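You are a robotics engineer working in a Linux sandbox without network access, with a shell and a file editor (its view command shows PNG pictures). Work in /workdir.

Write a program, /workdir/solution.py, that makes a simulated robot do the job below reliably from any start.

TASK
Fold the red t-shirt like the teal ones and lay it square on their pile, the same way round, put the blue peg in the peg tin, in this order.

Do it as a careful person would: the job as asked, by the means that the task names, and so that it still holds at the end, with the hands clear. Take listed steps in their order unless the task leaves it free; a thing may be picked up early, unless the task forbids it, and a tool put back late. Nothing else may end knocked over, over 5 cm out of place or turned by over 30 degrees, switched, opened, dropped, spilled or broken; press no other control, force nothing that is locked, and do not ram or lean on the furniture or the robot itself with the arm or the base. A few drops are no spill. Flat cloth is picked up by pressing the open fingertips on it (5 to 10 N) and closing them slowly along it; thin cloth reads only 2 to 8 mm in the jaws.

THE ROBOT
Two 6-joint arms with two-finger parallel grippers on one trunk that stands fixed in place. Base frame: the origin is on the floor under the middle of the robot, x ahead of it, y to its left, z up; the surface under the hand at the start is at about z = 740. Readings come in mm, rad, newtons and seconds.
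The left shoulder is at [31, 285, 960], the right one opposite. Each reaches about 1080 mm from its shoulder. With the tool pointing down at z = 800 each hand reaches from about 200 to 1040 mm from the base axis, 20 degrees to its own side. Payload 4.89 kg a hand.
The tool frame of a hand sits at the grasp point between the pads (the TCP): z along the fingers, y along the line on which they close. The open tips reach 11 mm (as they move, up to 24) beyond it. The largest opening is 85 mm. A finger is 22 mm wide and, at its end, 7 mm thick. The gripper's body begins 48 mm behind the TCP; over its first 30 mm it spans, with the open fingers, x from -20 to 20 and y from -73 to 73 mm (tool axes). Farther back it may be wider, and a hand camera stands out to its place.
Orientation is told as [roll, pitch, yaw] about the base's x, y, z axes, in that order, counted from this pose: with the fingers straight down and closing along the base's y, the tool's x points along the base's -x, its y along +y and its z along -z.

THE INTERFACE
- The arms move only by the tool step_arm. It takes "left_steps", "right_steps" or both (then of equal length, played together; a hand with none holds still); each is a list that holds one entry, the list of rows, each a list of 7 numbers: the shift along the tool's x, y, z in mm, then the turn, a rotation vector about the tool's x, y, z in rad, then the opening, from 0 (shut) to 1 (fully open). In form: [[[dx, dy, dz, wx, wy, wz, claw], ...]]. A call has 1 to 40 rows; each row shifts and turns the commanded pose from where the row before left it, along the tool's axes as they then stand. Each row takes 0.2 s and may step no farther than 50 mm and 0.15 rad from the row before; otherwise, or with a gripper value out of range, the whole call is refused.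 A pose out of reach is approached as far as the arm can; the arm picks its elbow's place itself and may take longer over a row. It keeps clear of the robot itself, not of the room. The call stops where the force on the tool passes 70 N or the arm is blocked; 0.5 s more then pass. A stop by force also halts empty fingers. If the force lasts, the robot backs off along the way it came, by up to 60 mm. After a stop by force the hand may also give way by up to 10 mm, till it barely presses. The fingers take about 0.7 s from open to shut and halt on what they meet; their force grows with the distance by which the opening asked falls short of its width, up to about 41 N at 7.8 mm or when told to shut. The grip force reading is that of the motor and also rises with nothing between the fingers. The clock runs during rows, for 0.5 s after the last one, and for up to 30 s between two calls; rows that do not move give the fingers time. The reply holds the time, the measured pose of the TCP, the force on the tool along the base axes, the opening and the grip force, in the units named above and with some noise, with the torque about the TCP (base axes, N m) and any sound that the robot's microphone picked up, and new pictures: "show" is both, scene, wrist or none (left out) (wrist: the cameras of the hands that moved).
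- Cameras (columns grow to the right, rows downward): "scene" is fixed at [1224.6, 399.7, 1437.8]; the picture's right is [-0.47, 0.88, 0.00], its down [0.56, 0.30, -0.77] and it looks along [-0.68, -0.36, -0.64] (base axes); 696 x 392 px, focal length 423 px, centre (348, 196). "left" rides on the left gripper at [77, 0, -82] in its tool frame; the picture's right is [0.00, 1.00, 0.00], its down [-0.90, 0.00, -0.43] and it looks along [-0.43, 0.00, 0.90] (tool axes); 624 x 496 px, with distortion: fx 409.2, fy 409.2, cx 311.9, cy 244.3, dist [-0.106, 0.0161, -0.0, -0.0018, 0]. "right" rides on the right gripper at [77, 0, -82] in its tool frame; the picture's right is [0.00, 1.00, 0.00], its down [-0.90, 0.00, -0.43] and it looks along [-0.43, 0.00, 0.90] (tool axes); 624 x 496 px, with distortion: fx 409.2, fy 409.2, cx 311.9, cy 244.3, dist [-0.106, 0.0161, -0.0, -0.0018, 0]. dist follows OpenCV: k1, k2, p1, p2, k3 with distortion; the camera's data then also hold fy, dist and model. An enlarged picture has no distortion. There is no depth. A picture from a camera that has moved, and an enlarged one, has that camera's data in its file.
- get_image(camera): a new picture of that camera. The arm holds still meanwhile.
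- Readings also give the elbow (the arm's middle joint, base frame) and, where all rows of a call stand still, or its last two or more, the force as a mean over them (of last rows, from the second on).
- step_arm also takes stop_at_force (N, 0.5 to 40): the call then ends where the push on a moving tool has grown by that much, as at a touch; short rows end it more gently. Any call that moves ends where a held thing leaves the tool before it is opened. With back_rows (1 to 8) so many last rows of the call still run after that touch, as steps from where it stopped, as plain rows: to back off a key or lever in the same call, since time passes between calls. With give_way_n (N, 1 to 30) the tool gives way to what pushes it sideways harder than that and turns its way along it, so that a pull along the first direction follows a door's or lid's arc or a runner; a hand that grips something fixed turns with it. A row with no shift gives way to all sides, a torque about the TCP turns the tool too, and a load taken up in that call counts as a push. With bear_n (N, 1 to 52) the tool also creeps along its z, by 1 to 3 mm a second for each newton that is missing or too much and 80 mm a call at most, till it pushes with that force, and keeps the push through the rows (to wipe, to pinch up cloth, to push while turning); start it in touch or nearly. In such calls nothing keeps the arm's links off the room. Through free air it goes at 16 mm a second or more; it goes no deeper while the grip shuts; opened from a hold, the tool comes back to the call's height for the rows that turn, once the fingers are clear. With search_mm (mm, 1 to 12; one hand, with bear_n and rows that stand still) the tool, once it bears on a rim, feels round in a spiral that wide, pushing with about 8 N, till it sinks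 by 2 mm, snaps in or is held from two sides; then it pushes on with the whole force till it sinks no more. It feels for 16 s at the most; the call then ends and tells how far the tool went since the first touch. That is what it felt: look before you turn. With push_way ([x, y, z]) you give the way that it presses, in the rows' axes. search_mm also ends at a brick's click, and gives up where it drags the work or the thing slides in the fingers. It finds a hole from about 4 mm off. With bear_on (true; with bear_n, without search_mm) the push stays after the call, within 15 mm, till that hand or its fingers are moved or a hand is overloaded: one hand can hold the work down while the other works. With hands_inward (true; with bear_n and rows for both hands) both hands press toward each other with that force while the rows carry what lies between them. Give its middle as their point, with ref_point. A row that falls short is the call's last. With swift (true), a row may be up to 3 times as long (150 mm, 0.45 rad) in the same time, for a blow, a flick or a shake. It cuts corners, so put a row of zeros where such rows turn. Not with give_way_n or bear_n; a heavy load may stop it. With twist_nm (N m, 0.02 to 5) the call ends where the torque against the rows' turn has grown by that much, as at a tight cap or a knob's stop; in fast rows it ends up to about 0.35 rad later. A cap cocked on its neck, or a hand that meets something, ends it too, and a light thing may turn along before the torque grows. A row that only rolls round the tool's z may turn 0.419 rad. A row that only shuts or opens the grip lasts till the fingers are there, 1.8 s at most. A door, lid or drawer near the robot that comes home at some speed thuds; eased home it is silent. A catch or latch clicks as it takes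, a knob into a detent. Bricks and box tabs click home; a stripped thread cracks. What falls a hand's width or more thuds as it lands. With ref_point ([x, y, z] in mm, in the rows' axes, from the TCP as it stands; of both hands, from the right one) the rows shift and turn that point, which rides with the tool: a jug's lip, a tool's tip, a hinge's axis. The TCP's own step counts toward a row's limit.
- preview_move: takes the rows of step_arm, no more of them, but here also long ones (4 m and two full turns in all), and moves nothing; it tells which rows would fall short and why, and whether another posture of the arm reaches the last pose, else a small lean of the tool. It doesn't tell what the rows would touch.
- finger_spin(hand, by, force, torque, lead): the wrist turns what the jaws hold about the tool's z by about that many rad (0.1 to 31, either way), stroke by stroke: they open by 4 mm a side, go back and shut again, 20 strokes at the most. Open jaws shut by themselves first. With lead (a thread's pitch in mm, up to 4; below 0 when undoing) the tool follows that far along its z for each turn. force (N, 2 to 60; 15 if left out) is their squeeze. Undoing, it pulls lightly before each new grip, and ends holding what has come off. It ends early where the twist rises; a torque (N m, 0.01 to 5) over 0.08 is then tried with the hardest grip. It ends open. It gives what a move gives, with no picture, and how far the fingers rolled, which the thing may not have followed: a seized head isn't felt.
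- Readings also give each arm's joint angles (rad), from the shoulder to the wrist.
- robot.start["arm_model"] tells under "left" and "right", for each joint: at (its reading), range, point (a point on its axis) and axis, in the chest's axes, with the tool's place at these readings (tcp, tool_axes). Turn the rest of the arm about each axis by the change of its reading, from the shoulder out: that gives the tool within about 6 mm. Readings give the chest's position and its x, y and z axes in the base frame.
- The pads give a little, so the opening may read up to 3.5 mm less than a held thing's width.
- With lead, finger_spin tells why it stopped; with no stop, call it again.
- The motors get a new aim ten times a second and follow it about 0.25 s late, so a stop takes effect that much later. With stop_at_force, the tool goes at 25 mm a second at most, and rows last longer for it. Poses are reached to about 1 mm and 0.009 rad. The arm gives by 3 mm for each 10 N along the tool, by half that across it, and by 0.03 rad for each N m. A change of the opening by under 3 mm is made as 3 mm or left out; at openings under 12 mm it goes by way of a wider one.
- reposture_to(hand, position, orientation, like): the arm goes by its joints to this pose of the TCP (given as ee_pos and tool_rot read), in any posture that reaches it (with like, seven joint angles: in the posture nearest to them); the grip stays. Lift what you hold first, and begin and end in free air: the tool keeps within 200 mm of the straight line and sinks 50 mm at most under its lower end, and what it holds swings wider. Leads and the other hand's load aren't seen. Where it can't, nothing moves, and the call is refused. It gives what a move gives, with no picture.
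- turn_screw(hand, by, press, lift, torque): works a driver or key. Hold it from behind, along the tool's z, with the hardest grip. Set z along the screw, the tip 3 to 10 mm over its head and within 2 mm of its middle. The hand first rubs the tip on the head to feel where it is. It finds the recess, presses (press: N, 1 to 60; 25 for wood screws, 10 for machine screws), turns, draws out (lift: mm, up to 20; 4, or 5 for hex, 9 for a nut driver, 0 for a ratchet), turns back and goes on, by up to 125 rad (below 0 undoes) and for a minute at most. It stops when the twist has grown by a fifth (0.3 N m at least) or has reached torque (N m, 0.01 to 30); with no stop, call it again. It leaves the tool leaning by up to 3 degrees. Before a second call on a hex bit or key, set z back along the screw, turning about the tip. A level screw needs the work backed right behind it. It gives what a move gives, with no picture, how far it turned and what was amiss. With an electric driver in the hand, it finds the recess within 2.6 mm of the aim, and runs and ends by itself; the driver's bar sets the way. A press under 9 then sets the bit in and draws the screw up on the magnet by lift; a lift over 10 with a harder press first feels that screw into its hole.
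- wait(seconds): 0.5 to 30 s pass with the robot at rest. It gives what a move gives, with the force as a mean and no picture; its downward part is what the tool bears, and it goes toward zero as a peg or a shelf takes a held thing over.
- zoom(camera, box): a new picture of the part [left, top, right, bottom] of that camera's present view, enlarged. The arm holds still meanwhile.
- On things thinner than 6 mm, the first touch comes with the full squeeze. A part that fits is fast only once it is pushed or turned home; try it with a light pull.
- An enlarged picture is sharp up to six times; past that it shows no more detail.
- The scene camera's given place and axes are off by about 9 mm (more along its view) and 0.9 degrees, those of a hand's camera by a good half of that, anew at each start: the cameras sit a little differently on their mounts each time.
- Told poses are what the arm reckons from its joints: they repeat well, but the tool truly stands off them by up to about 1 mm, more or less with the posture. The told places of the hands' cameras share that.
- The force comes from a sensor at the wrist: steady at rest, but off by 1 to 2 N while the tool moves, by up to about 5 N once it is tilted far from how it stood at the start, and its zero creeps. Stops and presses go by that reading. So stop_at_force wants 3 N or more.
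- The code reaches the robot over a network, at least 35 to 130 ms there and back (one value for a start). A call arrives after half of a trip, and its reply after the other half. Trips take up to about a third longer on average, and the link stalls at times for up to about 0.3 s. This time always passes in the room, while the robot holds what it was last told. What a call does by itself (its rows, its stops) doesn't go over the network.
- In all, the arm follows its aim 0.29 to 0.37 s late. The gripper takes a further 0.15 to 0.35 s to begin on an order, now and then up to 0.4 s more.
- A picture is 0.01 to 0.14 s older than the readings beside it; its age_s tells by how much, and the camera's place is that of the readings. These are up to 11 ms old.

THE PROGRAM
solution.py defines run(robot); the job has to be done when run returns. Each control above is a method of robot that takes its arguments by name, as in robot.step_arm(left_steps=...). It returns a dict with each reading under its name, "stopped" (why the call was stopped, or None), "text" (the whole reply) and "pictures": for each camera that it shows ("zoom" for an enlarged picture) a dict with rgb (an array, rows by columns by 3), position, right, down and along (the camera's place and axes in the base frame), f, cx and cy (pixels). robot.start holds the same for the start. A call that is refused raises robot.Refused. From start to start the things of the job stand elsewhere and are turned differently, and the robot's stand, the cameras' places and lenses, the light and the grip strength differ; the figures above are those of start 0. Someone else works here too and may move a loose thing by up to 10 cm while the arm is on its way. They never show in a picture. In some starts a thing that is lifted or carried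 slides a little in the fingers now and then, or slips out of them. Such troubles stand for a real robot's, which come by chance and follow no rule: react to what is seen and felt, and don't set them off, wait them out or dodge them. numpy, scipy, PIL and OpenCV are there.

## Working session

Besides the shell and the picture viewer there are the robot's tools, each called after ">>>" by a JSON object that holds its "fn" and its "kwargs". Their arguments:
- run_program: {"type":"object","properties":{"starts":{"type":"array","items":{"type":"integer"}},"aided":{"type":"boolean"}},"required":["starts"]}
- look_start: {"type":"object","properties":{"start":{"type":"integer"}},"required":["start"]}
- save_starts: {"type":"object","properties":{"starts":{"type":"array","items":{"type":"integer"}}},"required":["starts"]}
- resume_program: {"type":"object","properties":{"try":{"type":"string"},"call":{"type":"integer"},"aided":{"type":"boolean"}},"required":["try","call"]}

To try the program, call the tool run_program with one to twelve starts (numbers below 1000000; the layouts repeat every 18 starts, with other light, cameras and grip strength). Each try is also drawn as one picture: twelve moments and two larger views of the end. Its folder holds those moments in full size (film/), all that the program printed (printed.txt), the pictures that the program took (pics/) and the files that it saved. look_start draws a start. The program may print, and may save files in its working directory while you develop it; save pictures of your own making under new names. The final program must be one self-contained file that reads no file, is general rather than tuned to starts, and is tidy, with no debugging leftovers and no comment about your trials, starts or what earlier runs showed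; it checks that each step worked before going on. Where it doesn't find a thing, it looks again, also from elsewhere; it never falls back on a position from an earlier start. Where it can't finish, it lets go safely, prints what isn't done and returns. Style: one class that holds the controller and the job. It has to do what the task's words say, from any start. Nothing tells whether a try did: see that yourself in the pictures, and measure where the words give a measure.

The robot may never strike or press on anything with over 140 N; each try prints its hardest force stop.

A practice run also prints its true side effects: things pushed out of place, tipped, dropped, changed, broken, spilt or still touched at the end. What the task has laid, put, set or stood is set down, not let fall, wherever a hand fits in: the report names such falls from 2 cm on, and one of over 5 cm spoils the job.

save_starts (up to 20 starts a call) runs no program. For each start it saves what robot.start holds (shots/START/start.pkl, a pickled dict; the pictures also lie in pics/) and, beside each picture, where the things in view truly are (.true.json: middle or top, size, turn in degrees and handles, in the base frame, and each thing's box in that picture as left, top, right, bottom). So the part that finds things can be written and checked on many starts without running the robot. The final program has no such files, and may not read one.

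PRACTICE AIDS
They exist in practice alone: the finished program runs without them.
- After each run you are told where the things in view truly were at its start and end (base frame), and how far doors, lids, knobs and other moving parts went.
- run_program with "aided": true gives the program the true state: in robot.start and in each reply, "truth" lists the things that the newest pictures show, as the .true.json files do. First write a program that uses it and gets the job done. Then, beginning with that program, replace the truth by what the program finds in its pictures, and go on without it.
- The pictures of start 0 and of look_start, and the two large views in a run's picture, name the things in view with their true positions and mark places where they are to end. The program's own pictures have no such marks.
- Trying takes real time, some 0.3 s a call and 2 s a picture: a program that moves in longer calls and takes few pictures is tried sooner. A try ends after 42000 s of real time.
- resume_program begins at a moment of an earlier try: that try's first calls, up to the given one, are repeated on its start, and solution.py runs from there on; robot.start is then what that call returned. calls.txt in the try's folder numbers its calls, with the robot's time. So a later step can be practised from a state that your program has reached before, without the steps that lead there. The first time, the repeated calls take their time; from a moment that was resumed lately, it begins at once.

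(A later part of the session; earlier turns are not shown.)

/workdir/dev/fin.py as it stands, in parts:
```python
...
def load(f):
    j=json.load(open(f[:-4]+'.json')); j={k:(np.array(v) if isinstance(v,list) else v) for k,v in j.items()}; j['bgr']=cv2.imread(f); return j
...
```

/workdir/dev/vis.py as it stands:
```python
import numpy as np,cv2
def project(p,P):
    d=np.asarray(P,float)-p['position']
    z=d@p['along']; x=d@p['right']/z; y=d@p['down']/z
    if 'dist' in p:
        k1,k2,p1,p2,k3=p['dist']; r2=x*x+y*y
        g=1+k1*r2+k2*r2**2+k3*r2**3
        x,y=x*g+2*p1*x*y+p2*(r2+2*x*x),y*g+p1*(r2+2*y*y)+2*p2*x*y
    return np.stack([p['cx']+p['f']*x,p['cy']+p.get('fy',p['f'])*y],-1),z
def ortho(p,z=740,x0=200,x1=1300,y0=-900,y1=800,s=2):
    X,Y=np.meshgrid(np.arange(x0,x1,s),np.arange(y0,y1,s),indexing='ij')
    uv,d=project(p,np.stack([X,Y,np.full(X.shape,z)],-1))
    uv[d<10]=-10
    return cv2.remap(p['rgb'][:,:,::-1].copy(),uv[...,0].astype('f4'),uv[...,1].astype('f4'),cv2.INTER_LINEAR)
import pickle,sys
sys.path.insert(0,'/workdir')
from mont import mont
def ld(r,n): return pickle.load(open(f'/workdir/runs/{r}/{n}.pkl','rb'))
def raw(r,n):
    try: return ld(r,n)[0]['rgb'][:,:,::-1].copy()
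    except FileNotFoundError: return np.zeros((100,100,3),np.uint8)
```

View /workdir/v/chk.png

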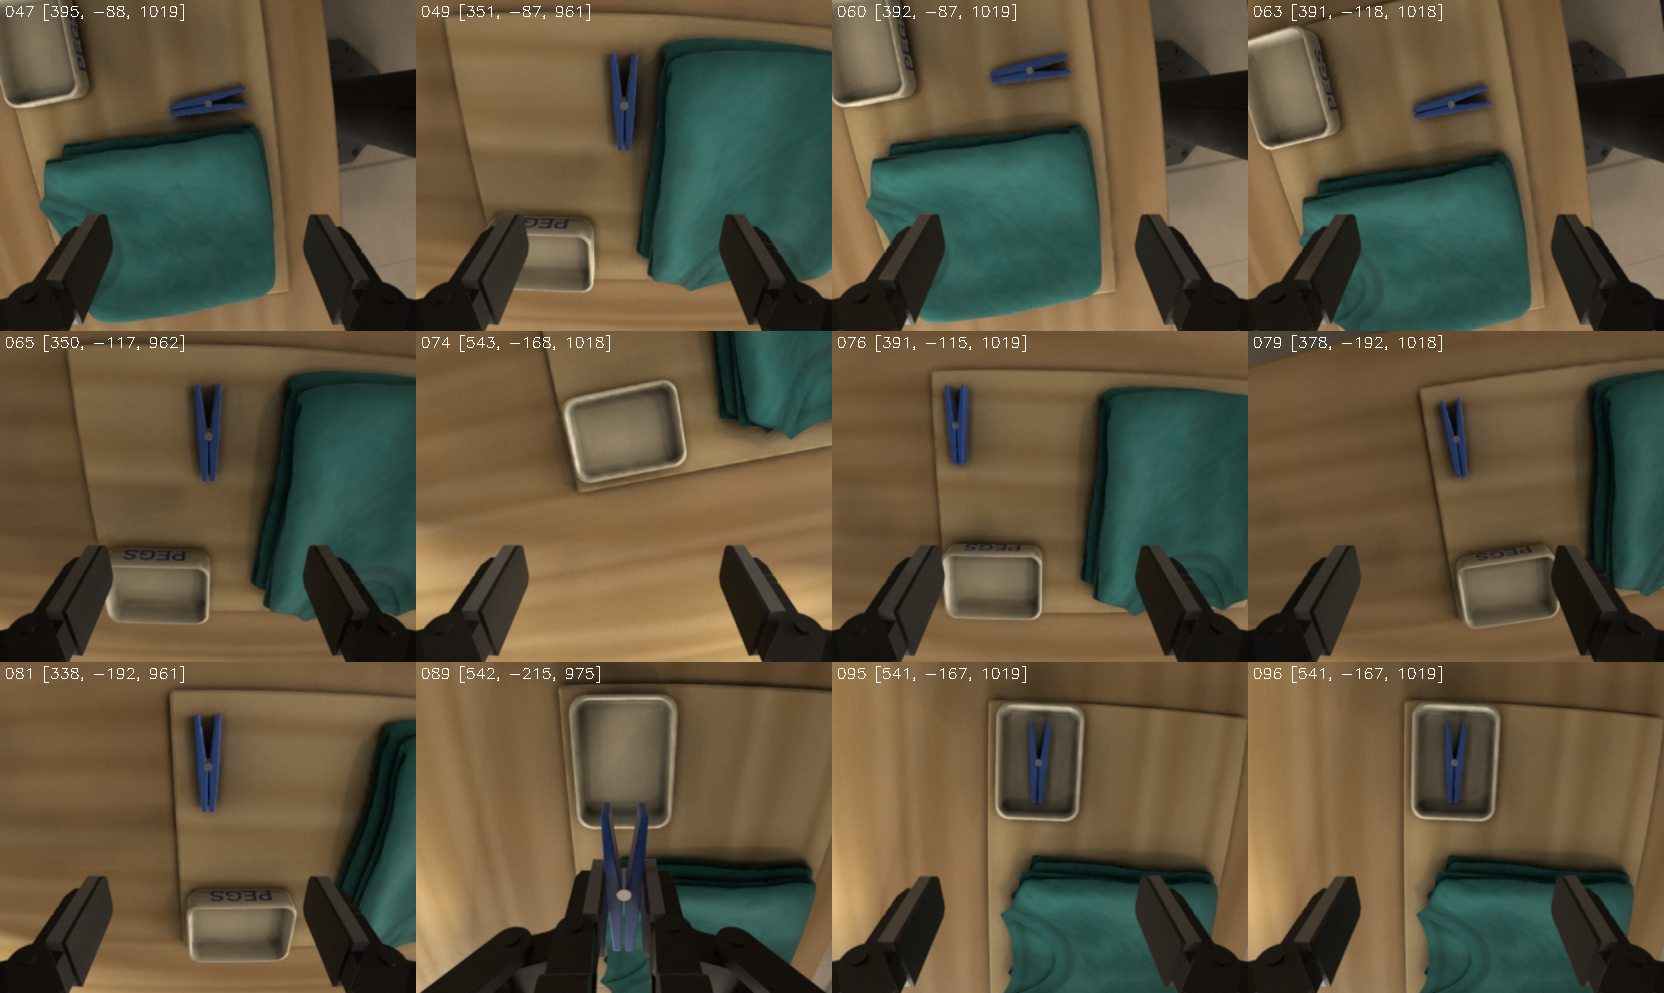

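>>> {"fn": "run_program", "kwargs": {"starts": [720,721,724,726,727,728,729,730,731,733,736,737], "aided": false}}

```text
start 720: the program ran to its end; ended at 206 s after 124 calls; force stops 0; side effects: none; picture: runs/023_start720/film.png
truly, at the start (base frame, mm): red t-shirt middle [842.0, 307.0, 778.0], its own corners (two of the hem, then the upper outer ends) [[819.0, 238.0, 741.0], [829.0, 311.0, 741.0], [948.0, 328.0, 741.0], [746.0, 287.0, 741.0]], the middle of its top edge [876.0, 380.0, 747.0], 19% lying open; blue peg middle [483.0, -414.0, 758.0], turned 110.0 degrees; linen tin top [617.0, -414.0, 754.0], turned 100.0 degrees; folded teal t-shirt middle [533.0, -210.0, 781.0], turned -83.0 degrees; peg tin middle [617.0, -414.0, 764.0], turned 100.0 degrees; linen board middle [539.0, -280.0, 745.0], turned -84.0 degrees; folded teal t-shirt middle [535.0, -214.0, 760.0], turned -86.0 degrees
truly, at the end (base frame, mm): red t-shirt middle [516.0, -212.0, 804.0], its own corners (two of the hem, then the upper outer ends) [[613.0, -173.0, 800.0], [628.0, -243.0, 800.0], [540.0, -198.0, 800.0], [548.0, -251.0, 810.0]], the middle of its top edge [621.0, -192.0, 801.0], 27% lying open; blue peg middle [618.0, -413.0, 762.0], turned 100.0 degrees; linen tin top [617.0, -414.0, 754.0], turned 100.0 degrees; peg tin middle [617.0, -414.0, 764.0], turned 100.0 degrees; linen board middle [539.0, -280.0, 745.0], turned -84.0 degrees; folded teal t-shirt middle [533.0, -210.0, 781.0], turned -83.0 degrees; folded teal t-shirt middle [535.0, -214.0, 760.0], turned -86.0 degrees

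start 721: the program ran to its end; ended at 243 s after 134 calls; force stops 0; side effects: none; picture: runs/023_start721/film.png
truly, at the start (base frame, mm): red t-shirt middle [843.0, 63.0, 778.0], its own corners (two of the hem, then the upper outer ends) [[847.0, -10.0, 741.0], [830.0, 62.0, 741.0], [936.0, 119.0, 741.0], [761.0, 11.0, 741.0]], the middle of its top edge [850.0, 142.0, 747.0], 19% lying open; blue peg middle [524.0, -719.0, 748.0], turned -11.0 degrees; linen tin top [646.0, -687.0, 754.0], turned 40.0 degrees; folded teal t-shirt middle [633.0, -461.0, 781.0], turned -92.0 degrees; folded teal t-shirt middle [631.0, -472.0, 760.0], turned -95.0 degrees; linen board middle [627.0, -531.0, 745.0], turned -94.0 degrees; peg tin middle [646.0, -687.0, 764.0], turned 40.0 degrees
truly, at the end (base frame, mm): red t-shirt middle [621.0, -458.0, 805.0], its own corners (two of the hem, then the upper outer ends) [[728.0, -444.0, 802.0], [721.0, -488.0, 818.0], [653.0, -416.0, 801.0], [644.0, -504.0, 806.0]], the middle of its top edge [729.0, -458.0, 814.0], 25% lying open; blue peg middle [645.0, -687.0, 762.0], turned 41.0 degrees; linen tin top [646.0, -687.0, 754.0], turned 40.0 degrees; peg tin middle [646.0, -687.0, 764.0], turned 40.0 degrees; linen board middle [627.0, -531.0, 745.0], turned -94.0 degrees; folded teal t-shirt middle [633.0, -461.0, 781.0], turned -92.0 degrees; folded teal t-shirt middle [631.0, -472.0, 760.0], turned -95.0 degrees

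start 724: the program ran to its end; ended at 207 s after 128 calls; force stops 0; side effects: none; picture: runs/023_start724/film.png
truly, at the start (base frame, mm): red t-shirt middle [716.0, 388.0, 778.0], its own corners (two of the hem, then the upper outer ends) [[732.0, 316.0, 741.0], [703.0, 384.0, 741.0], [798.0, 459.0, 741.0], [644.0, 322.0, 741.0]], the middle of its top edge [710.0, 467.0, 747.0], 18% lying open; blue peg middle [452.0, -405.0, 748.0], turned -141.0 degrees; linen tin top [344.0, -330.0, 754.0], turned 32.0 degrees; linen board middle [454.0, -175.0, 745.0], turned -88.0 degrees; folded teal t-shirt middle [452.0, -105.0, 781.0], turned -86.0 degrees; folded teal t-shirt middle [454.0, -112.0, 760.0], turned -89.0 degrees; peg tin middle [344.0, -330.0, 764.0], turned 32.0 degrees
truly, at the end (base frame, mm): red t-shirt middle [446.0, -105.0, 805.0], its own corners (two of the hem, then the upper outer ends) [[539.0, -84.0, 802.0], [544.0, -123.0, 799.0], [474.0, -49.0, 807.0], [492.0, -157.0, 810.0]], the middle of its top edge [551.0, -97.0, 795.0], 25% lying open; blue peg middle [344.0, -329.0, 762.0], turned -149.0 degrees; linen tin top [344.0, -330.0, 754.0], turned 32.0 degrees; peg tin middle [344.0, -330.0, 764.0], turned 32.0 degrees; linen board middle [454.0, -175.0, 745.0], turned -88.0 degrees; folded teal t-shirt middle [452.0, -105.0, 781.0], turned -86.0 degrees; folded teal t-shirt middle [454.0, -112.0, 760.0], turned -89.0 degrees

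start 726: the program ran to its end; ended at 206 s after 126 calls; force stops 0; side effects: none; picture: runs/023_start726/film.png
truly, at the start (base frame, mm): red t-shirt middle [651.0, 518.0, 778.0], its own corners (two of the hem, then the upper outer ends) [[669.0, 446.0, 741.0], [639.0, 514.0, 741.0], [731.0, 591.0, 741.0], [580.0, 450.0, 741.0]], the middle of its top edge [642.0, 597.0, 747.0], 18% lying open; blue peg middle [451.0, -310.0, 748.0], turned 177.0 degrees; linen tin top [543.0, -167.0, 754.0], turned -92.0 degrees; peg tin middle [543.0, -167.0, 764.0], turned -92.0 degrees; folded teal t-shirt middle [470.0, 27.0, 781.0], turned -90.0 degrees; linen board middle [467.0, -43.0, 745.0], turned -92.0 degrees; folded teal t-shirt middle [468.0, 18.0, 760.0], turned -93.0 degrees
truly, at the end (base frame, mm): red t-shirt middle [466.0, 28.0, 803.0], its own corners (two of the hem, then the upper outer ends) [[558.0, 73.0, 802.0], [560.0, 3.0, 799.0], [502.0, 58.0, 806.0], [498.0, -19.0, 805.0]], the middle of its top edge [582.0, 30.0, 792.0], 29% lying open; blue peg middle [543.0, -168.0, 762.0], turned 88.0 degrees; linen tin top [543.0, -167.0, 754.0], turned -92.0 degrees; peg tin middle [543.0, -167.0, 764.0], turned -92.0 degrees; linen board middle [467.0, -43.0, 745.0], turned -92.0 degrees; folded teal t-shirt middle [470.0, 27.0, 781.0], turned -90.0 degrees; folded teal t-shirt middle [468.0, 18.0, 760.0], turned -93.0 degrees

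start 727: the program ran to its end; ended at 218 s after 124 calls; force stops 0; side effects: none; picture: runs/023_start727/film.png
truly, at the start (base frame, mm): red t-shirt middle [743.0, 320.0, 778.0], its own corners (two of the hem, then the upper outer ends) [[757.0, 248.0, 741.0], [730.0, 317.0, 741.0], [826.0, 389.0, 741.0], [669.0, 256.0, 741.0]], the middle of its top edge [738.0, 399.0, 747.0], 19% lying open; blue peg middle [372.0, -373.0, 758.0], turned -101.0 degrees; linen tin top [462.0, -441.0, 753.0], turned -103.0 degrees; peg tin middle [462.0, -443.0, 763.0], turned -103.0 degrees; folded teal t-shirt middle [428.0, -181.0, 781.0], turned -91.0 degrees; linen board middle [425.0, -251.0, 745.0], turned -92.0 degrees; folded teal t-shirt middle [427.0, -191.0, 760.0], turned -93.0 degrees
truly, at the end (base frame, mm): red t-shirt middle [414.0, -184.0, 804.0], its own corners (two of the hem, then the upper outer ends) [[512.0, -158.0, 801.0], [522.0, -201.0, 798.0], [451.0, -132.0, 801.0], [449.0, -233.0, 806.0]], the middle of its top edge [523.0, -193.0, 803.0], 26% lying open; blue peg middle [461.0, -446.0, 760.0], turned -104.0 degrees; linen tin top [462.0, -441.0, 753.0], turned -103.0 degrees; peg tin middle [462.0, -443.0, 763.0], turned -103.0 degrees; linen board middle [425.0, -251.0, 745.0], turned -92.0 degrees; folded teal t-shirt middle [428.0, -181.0, 781.0], turned -91.0 degrees; folded teal t-shirt middle [427.0, -191.0, 760.0], turned -93.0 degrees

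start 728: the program ran to its end; ended at 201 s after 124 calls; force stops 0; side effects: none; picture: runs/023_start728/film.png
truly, at the start (base frame, mm): red t-shirt middle [767.0, 304.0, 778.0], its own corners (two of the hem, then the upper outer ends) [[777.0, 231.0, 741.0], [754.0, 302.0, 741.0], [855.0, 367.0, 741.0], [689.0, 245.0, 741.0]], the middle of its top edge [768.0, 384.0, 747.0], 19% lying open; blue peg middle [411.0, -429.0, 757.0], turned 109.0 degrees; linen tin top [548.0, -386.0, 754.0], turned -25.0 degrees; peg tin middle [548.0, -386.0, 764.0], turned -25.0 degrees; folded teal t-shirt middle [464.0, -168.0, 781.0], turned -85.0 degrees; linen board middle [468.0, -238.0, 745.0], turned -86.0 degrees; folded teal t-shirt middle [466.0, -174.0, 760.0], turned -87.0 degrees
truly, at the end (base frame, mm): red t-shirt middle [455.0, -170.0, 803.0], its own corners (two of the hem, then the upper outer ends) [[540.0, -149.0, 803.0], [564.0, -194.0, 797.0], [486.0, -123.0, 801.0], [486.0, -213.0, 807.0]], the middle of its top edge [566.0, -164.0, 793.0], 27% lying open; blue peg middle [547.0, -383.0, 762.0], turned -25.0 degrees; linen tin top [548.0, -386.0, 754.0], turned -25.0 degrees; peg tin middle [548.0, -386.0, 764.0], turned -25.0 degrees; linen board middle [468.0, -238.0, 745.0], turned -86.0 degrees; folded teal t-shirt middle [464.0, -168.0, 781.0], turned -85.0 degrees; folded teal t-shirt middle [466.0, -174.0, 760.0], turned -87.0 degrees

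start 729: the program ran to its end; ended at 211 s after 128 calls; force stops 0; side effects: none; picture: runs/023_start729/film.png
truly, at the start (base frame, mm): red t-shirt middle [776.0, 338.0, 778.0], its own corners (two of the hem, then the upper outer ends) [[755.0, 268.0, 741.0], [763.0, 342.0, 741.0], [881.0, 362.0, 741.0], [681.0, 316.0, 741.0]], the middle of its top edge [808.0, 412.0, 747.0], 19% lying open; blue peg middle [406.0, -308.0, 758.0], turned 151.0 degrees; linen tin top [571.0, -403.0, 754.0], turned 179.0 degrees; folded teal t-shirt middle [522.0, -155.0, 781.0], turned -92.0 degrees; folded teal t-shirt middle [520.0, -166.0, 760.0], turned -95.0 degrees; linen board middle [517.0, -225.0, 745.0], turned -93.0 degrees; peg tin middle [571.0, -403.0, 764.0], turned 179.0 degrees
truly, at the end (base frame, mm): red t-shirt middle [513.0, -152.0, 805.0], its own corners (two of the hem, then the upper outer ends) [[604.0, -128.0, 802.0], [613.0, -185.0, 804.0], [554.0, -108.0, 801.0], [537.0, -209.0, 806.0]], the middle of its top edge [624.0, -157.0, 801.0], 26% lying open; blue peg middle [570.0, -404.0, 762.0], turned -1.0 degrees; linen tin top [571.0, -403.0, 754.0], turned 179.0 degrees; peg tin middle [571.0, -403.0, 764.0], turned 179.0 degrees; linen board middle [517.0, -225.0, 745.0], turned -93.0 degrees; folded teal t-shirt middle [522.0, -155.0, 781.0], turned -92.0 degrees; folded teal t-shirt middle [520.0, -166.0, 760.0], turned -95.0 degrees

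start 730: the program ran to its end; ended at 210 s after 140 calls; force stops 0; side effects: none; picture: runs/023_start730/film.png
truly, at the start (base frame, mm): red t-shirt middle [779.0, 367.0, 778.0], its own corners (two of the hem, then the upper outer ends) [[787.0, 295.0, 741.0], [766.0, 366.0, 741.0], [868.0, 429.0, 741.0], [700.0, 311.0, 741.0]], the middle of its top edge [782.0, 448.0, 747.0], 18% lying open; blue peg middle [460.0, -380.0, 748.0], turned 177.0 degrees; linen tin top [608.0, -333.0, 754.0], turned -98.0 degrees; folded teal t-shirt middle [557.0, -132.0, 781.0], turned -97.0 degrees; folded teal t-shirt middle [554.0, -146.0, 760.0], turned -99.0 degrees; linen board middle [546.0, -201.0, 745.0], turned -98.0 degrees; peg tin middle [608.0, -333.0, 764.0], turned -98.0 degrees
truly, at the end (base frame, mm): red t-shirt middle [547.0, -126.0, 805.0], its own corners (two of the hem, then the upper outer ends) [[643.0, -104.0, 802.0], [648.0, -168.0, 797.0], [576.0, -84.0, 801.0], [583.0, -177.0, 809.0]], the middle of its top edge [654.0, -134.0, 794.0], 27% lying open; blue peg middle [610.0, -331.0, 762.0], turned -102.0 degrees; linen tin top [608.0, -333.0, 754.0], turned -98.0 degrees; peg tin middle [608.0, -333.0, 764.0], turned -98.0 degrees; linen board middle [546.0, -201.0, 745.0], turned -98.0 degrees; folded teal t-shirt middle [557.0, -132.0, 781.0], turned -97.0 degrees; folded teal t-shirt middle [554.0, -146.0, 760.0], turned -99.0 degrees
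Looking for the peg again: stopped in row 4 (right hand): the held thing left the tool; the commanded pose is now the measured one.

start 731: the program ran to its end; ended at 218 s after 124 calls; force stops 0; side effects: none; picture: runs/023_start731/film.png
truly, at the start (base frame, mm): red t-shirt middle [906.0, 404.0, 778.0], its own corners (two of the hem, then the upper outer ends) [[908.0, 331.0, 741.0], [892.0, 404.0, 741.0], [998.0, 460.0, 741.0], [823.0, 353.0, 741.0]], the middle of its top edge [913.0, 484.0, 747.0], 19% lying open; blue peg middle [517.0, -337.0, 758.0], turned 76.0 degrees; linen tin top [622.0, -386.0, 752.0], turned 23.0 degrees; folded teal t-shirt middle [616.0, -116.0, 781.0], turned -97.0 degrees; folded teal t-shirt middle [614.0, -130.0, 760.0], turned -100.0 degrees; linen board middle [605.0, -185.0, 745.0], turned -99.0 degrees; peg tin middle [622.0, -387.0, 762.0], turned 23.0 degrees
truly, at the end (base frame, mm): red t-shirt middle [612.0, -116.0, 805.0], its own corners (two of the hem, then the upper outer ends) [[711.0, -100.0, 806.0], [714.0, -161.0, 802.0], [651.0, -69.0, 801.0], [629.0, -165.0, 808.0]], the middle of its top edge [719.0, -136.0, 803.0], 27% lying open; blue peg middle [622.0, -387.0, 760.0], turned 24.0 degrees; linen tin top [622.0, -386.0, 752.0], turned 23.0 degrees; peg tin middle [622.0, -387.0, 762.0], turned 23.0 degrees; linen board middle [605.0, -185.0, 745.0], turned -99.0 degrees; folded teal t-shirt middle [616.0, -116.0, 781.0], turned -97.0 degrees; folded teal t-shirt middle [614.0, -130.0, 760.0], turned -100.0 degrees

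start 733: the program ran to its end; ended at 218 s after 130 calls; force stops 0; side effects: none; picture: runs/023_start733/film.png
truly, at the start (base frame, mm): red t-shirt middle [757.0, 315.0, 778.0], its own corners (two of the hem, then the upper outer ends) [[786.0, 247.0, 741.0], [745.0, 309.0, 741.0], [823.0, 400.0, 741.0], [698.0, 237.0, 741.0]], the middle of its top edge [735.0, 392.0, 747.0], 19% lying open; blue peg middle [424.0, -362.0, 758.0], turned -18.0 degrees; linen tin top [555.0, -368.0, 754.0], turned -84.0 degrees; folded teal t-shirt middle [455.0, -186.0, 781.0], turned -82.0 degrees; folded teal t-shirt middle [457.0, -189.0, 760.0], turned -85.0 degrees; linen board middle [462.0, -255.0, 745.0], turned -84.0 degrees; peg tin middle [555.0, -368.0, 764.0], turned -84.0 degrees
truly, at the end (base frame, mm): red t-shirt middle [443.0, -183.0, 805.0], its own corners (two of the hem, then the upper outer ends) [[527.0, -138.0, 801.0], [550.0, -188.0, 799.0], [480.0, -138.0, 801.0], [479.0, -232.0, 809.0]], the middle of its top edge [547.0, -160.0, 796.0], 26% lying open; blue peg middle [555.0, -369.0, 762.0], turned -84.0 degrees; linen tin top [555.0, -368.0, 754.0], turned -84.0 degrees; peg tin middle [555.0, -368.0, 764.0], turned -84.0 degrees; linen board middle [462.0, -255.0, 745.0], turned -84.0 degrees; folded teal t-shirt middle [455.0, -186.0, 781.0], turned -82.0 degrees; folded teal t-shirt middle [457.0, -189.0, 760.0], turned -85.0 degrees

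start 736: the program ran to its end; ended at 219 s after 126 calls; force stops 0; side effects: none; picture: runs/023_start736/film.png
truly, at the start (base frame, mm): red t-shirt middle [873.0, 469.0, 778.0], its own corners (two of the hem, then the upper outer ends) [[887.0, 398.0, 741.0], [860.0, 467.0, 741.0], [956.0, 539.0, 741.0], [799.0, 406.0, 741.0]], the middle of its top edge [868.0, 549.0, 747.0], 19% lying open; blue peg middle [525.0, -181.0, 758.0], turned 150.0 degrees; linen tin top [704.0, -253.0, 754.0], turned 63.0 degrees; folded teal t-shirt middle [663.0, -13.0, 781.0], turned -94.0 degrees; linen board middle [655.0, -82.0, 745.0], turned -95.0 degrees; folded teal t-shirt middle [661.0, -25.0, 760.0], turned -97.0 degrees; peg tin middle [704.0, -253.0, 764.0], turned 63.0 degrees
truly, at the end (base frame, mm): red t-shirt middle [660.0, -9.0, 806.0], its own corners (two of the hem, then the upper outer ends) [[750.0, 1.0, 802.0], [749.0, -45.0, 803.0], [707.0, 28.0, 808.0], [695.0, -52.0, 808.0]], the middle of its top edge [769.0, -13.0, 795.0], 25% lying open; blue peg middle [702.0, -253.0, 762.0], turned 63.0 degrees; linen tin top [704.0, -253.0, 754.0], turned 63.0 degrees; peg tin middle [704.0, -253.0, 764.0], turned 63.0 degrees; linen board middle [655.0, -82.0, 745.0], turned -95.0 degrees; folded teal t-shirt middle [662.0, -13.0, 781.0], turned -94.0 degrees; folded teal t-shirt middle [660.0, -25.0, 760.0], turned -97.0 degrees

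start 737: the program ran to its end; ended at 218 s after 126 calls; force stops 0; side effects: none; picture: runs/023_start737/film.png
truly, at the start (base frame, mm): red t-shirt middle [876.0, 334.0, 778.0], its own corners (two of the hem, then the upper outer ends) [[902.0, 265.0, 741.0], [864.0, 329.0, 741.0], [946.0, 416.0, 741.0], [814.0, 258.0, 741.0]], the middle of its top edge [858.0, 411.0, 747.0], 19% lying open; blue peg middle [585.0, -441.0, 753.0], turned 56.0 degrees; linen tin top [692.0, -372.0, 754.0], turned -155.0 degrees; folded teal t-shirt middle [629.0, -165.0, 781.0], turned -91.0 degrees; peg tin middle [692.0, -372.0, 764.0], turned -155.0 degrees; linen board middle [625.0, -235.0, 745.0], turned -93.0 degrees; folded teal t-shirt middle [627.0, -176.0, 760.0], turned -94.0 degrees
truly, at the end (base frame, mm): red t-shirt middle [617.0, -164.0, 804.0], its own corners (two of the hem, then the upper outer ends) [[709.0, -119.0, 801.0], [704.0, -199.0, 799.0], [643.0, -124.0, 800.0], [651.0, -199.0, 808.0]], the middle of its top edge [731.0, -171.0, 793.0], 28% lying open; blue peg middle [690.0, -370.0, 762.0], turned 24.0 degrees; linen tin top [692.0, -372.0, 754.0], turned -155.0 degrees; peg tin middle [692.0, -372.0, 764.0], turned -155.0 degrees; linen board middle [625.0, -235.0, 745.0], turned -93.0 degrees; folded teal t-shirt middle [629.0, -165.0, 781.0], turned -91.0 degrees; folded teal t-shirt middle [627.0, -176.0, 760.0], turned -94.0 degrees
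```

```bash
cd /workdir; cmp solution.py solution_023.py && echo same; python dev/fin.py 023
```

```text
same
720 217x206 teal 219x185 edges: near -4 far -6 right -9 left +12 median width 189 1 131_right.png
721 218x189 teal 217x182 edges: near +2 far +3 right +2 left +8 median width 178 1 145_right.png
724 217x180 teal 214x180 edges: near +3 far +6 right +2 left +2 median width 168 1 135_right.png
726 227x198 teal 218x183 edges: near +3 far +12 right -9 left +6 median width 190 1 133_right.png
727 218x186 teal 213x178 edges: near -5 far +0 right -6 left +1 median width 175 1 133_right.png
728 218x191 teal 215x180 edges: near -1 far +2 right -10 left +2 median width 186 1 132_right.png
729 228x190 teal 221x186 edges: near -2 far +5 right +1 left +5 median width 180 1 136_right.png
730 220x191 teal 212x179 edges: near -6 far +2 right +2 left +14 median width 183 1 133_right.png
731 221x186 teal 217x184 edges: near +6 far +10 right -3 left -1 median width 182 1 132_right.png
733 228x194 teal 222x186 edges: near -5 far +2 right +2 left +10 median width 183 1 137_right.png
736 221x187 teal 215x182 edges: near +10 far +15 right -2 left +4 median width 172 1 133_right.png
737 228x193 teal 219x183 edges: near -6 far +3 right -1 left +9 median width 188 1 134_right.png
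```

```bash
cd /workdir; cmp solution.py solution_023.py && cmp solution.py runs/023_start730/solution.py && echo same; tail -36 runs/023_start730/calls.txt | tr '\n' ';'; python - <<'E'
import glob,numpy as np,cv2,json
fs=sorted(glob.glob('runs/023_start730/pics/*_right.png'))[-12:]
tiles=[]
for f in fs:
    im=cv2.resize(cv2.imread(f),(416,331),interpolation=cv2.INTER_AREA); j=json.load(open(f[:-4]+'.json'))
    cv2.putText(im,f.split('/')[-1][:3]+' '+str(np.round(j['position']).astype(int).tolist()),(4,16),0,.5,(255,255,255),1); tiles.append(im)
cv2.imwrite('v/chk.png',np.vstack([np.hstack(tiles[i:i+4]) for i in range(0,len(tiles),4)]))
E
```

```text
same
105 167.4 s step_arm;106 169.0 s step_arm;107 170.4 s step_arm;108 170.5 s get_image;109 172.0 s step_arm;110 172.0 s get_image;111 173.3 s step_arm;112 173.5 s get_image;113 175.1 s step_arm;114 175.1 s get_image;115 177.4 s step_arm;116 180.0 s step_arm;117 181.8 s step_arm;118 183.6 s step_arm;119 185.0 s step_arm;120 186.7 s step_arm;121 188.3 s step_arm;122 188.4 s get_image;123 189.5 s step_arm;124 189.6 s get_image;125 190.5 s step_arm;126 190.6 s get_image;127 191.7 s step_arm;128 191.8 s get_image;129 194.0 s step_arm;130 196.8 s step_arm;131 198.6 s step_arm;132 200.3 s step_arm;133 201.6 s step_arm;134 201.7 s get_image;135 203.2 s step_arm;136 205.8 s step_arm;137 208.2 s step_arm;138 209.8 s step_arm;139 209.9 s get_image;140 210.0 s get_image;
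```

View /workdir/fin.png

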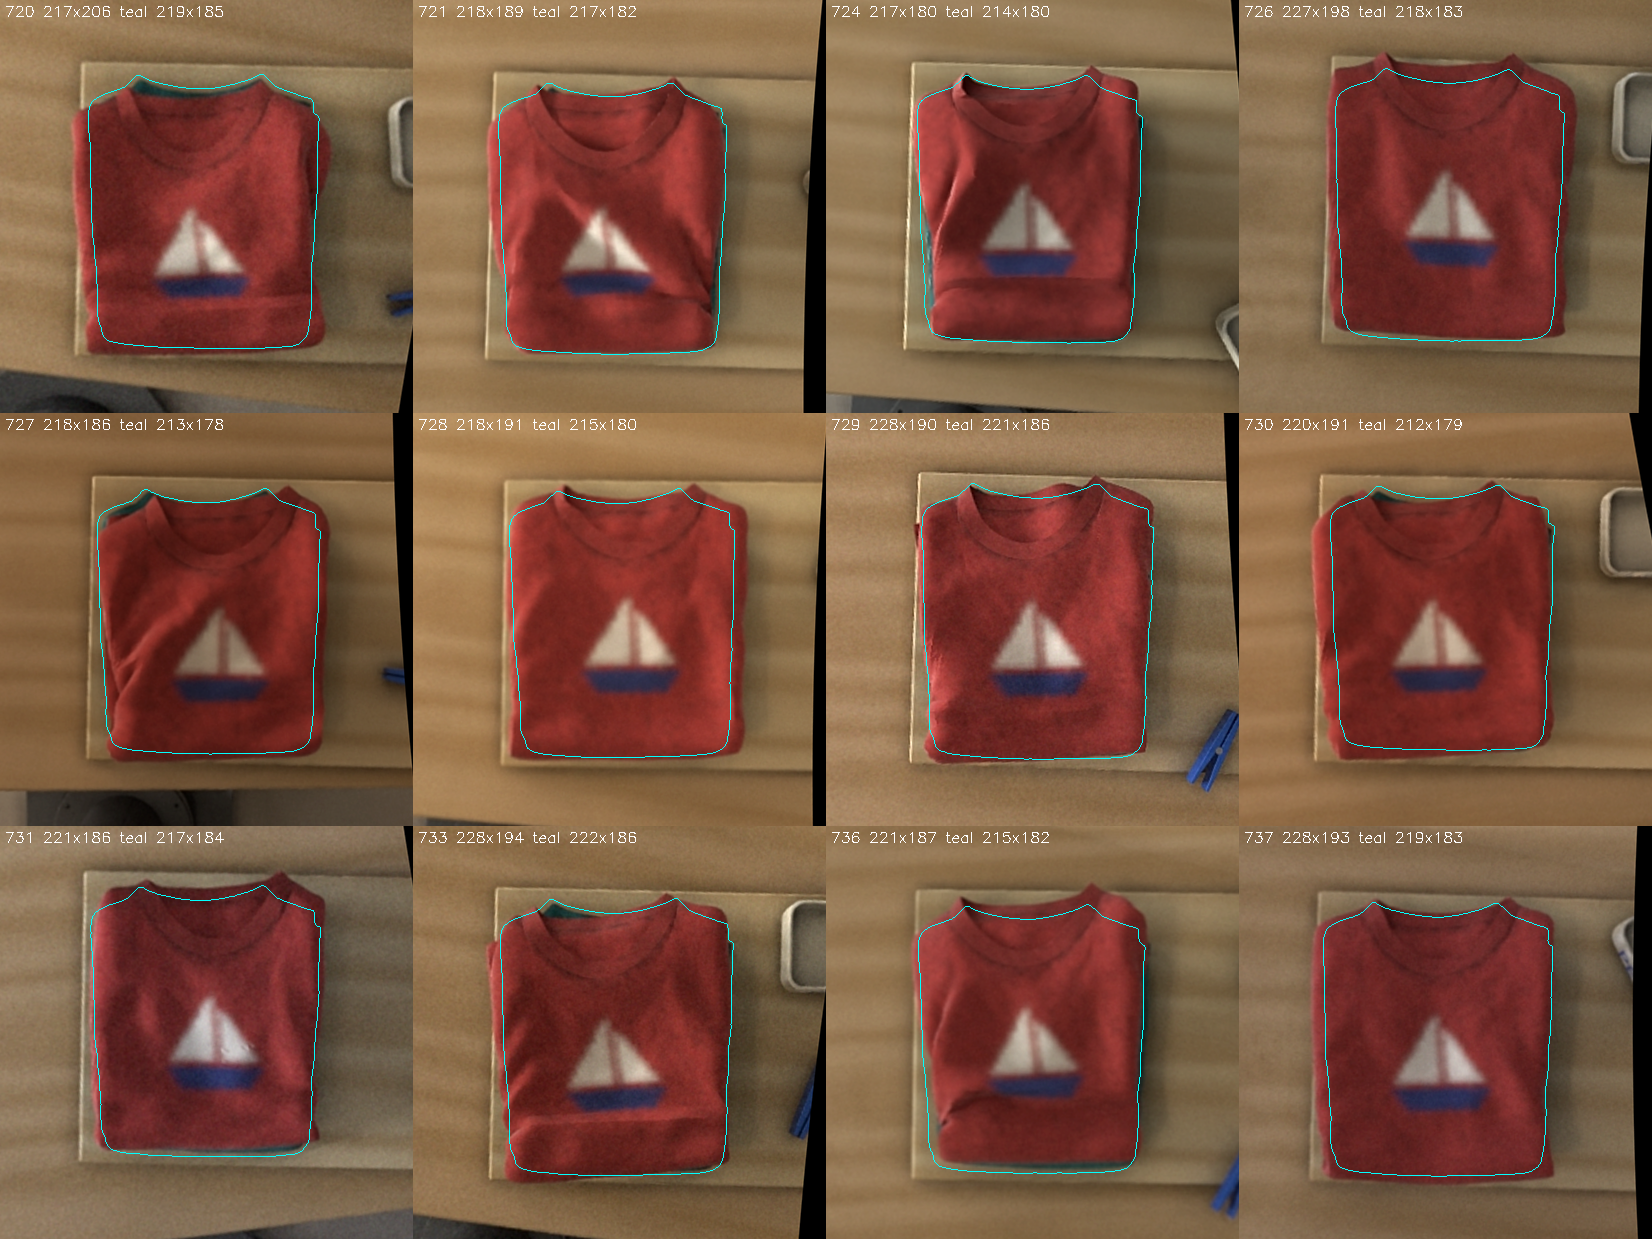

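View /workdir/v/chk.png

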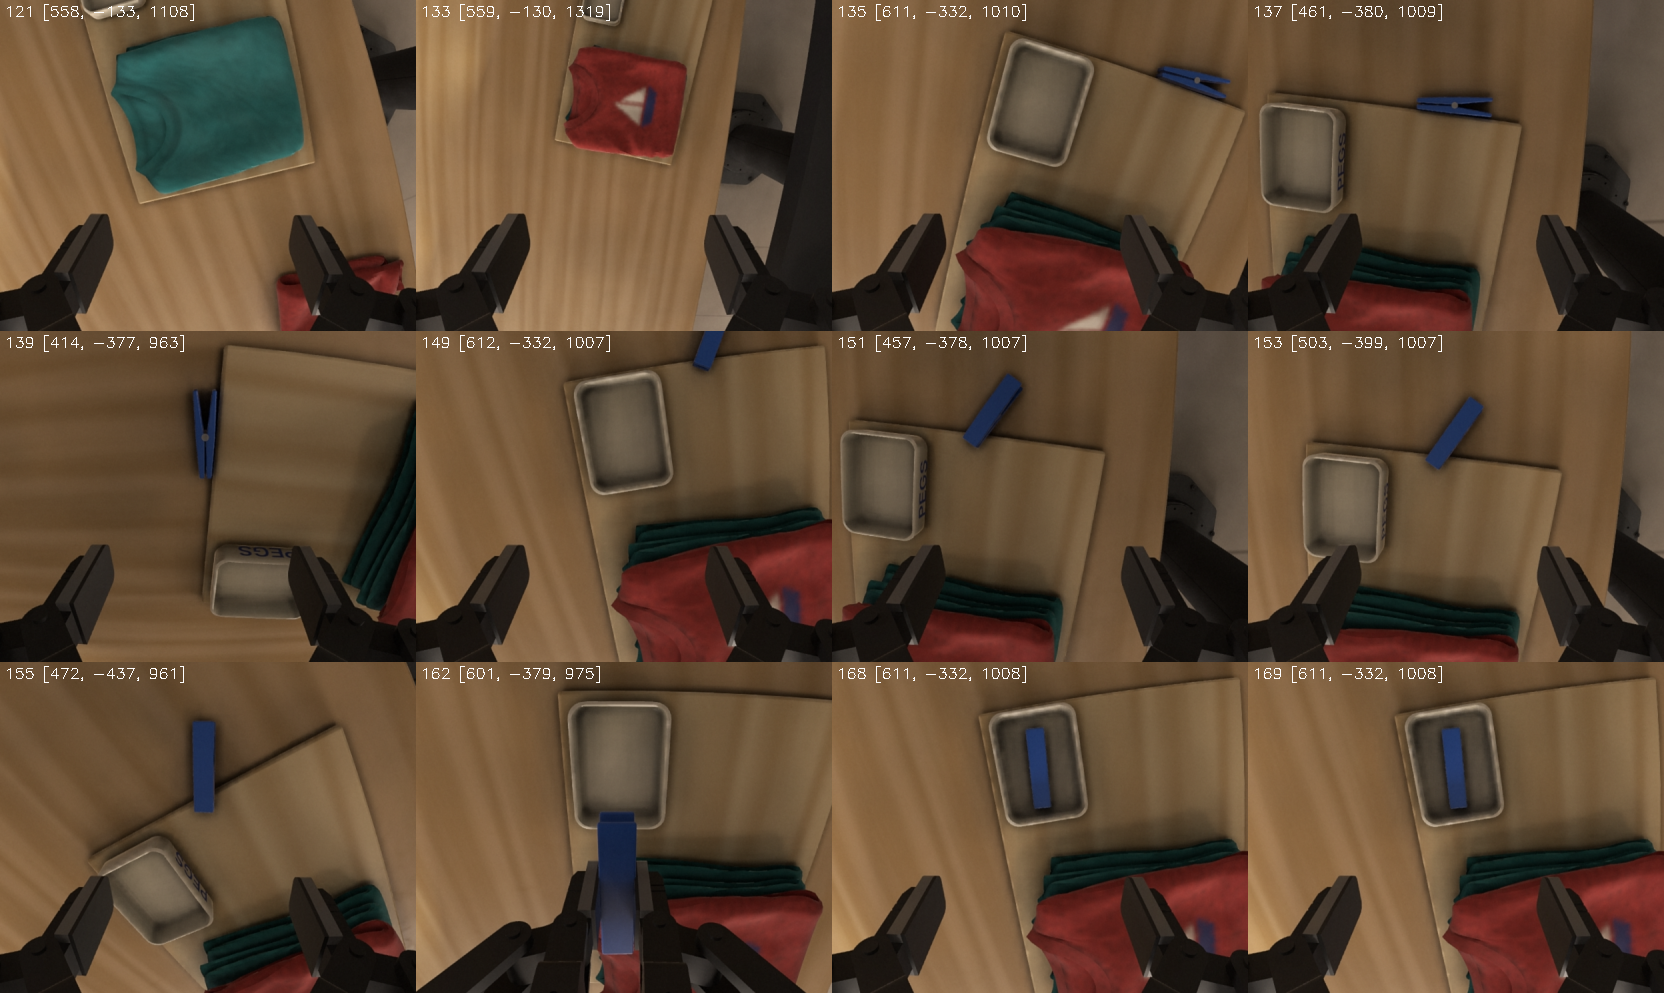

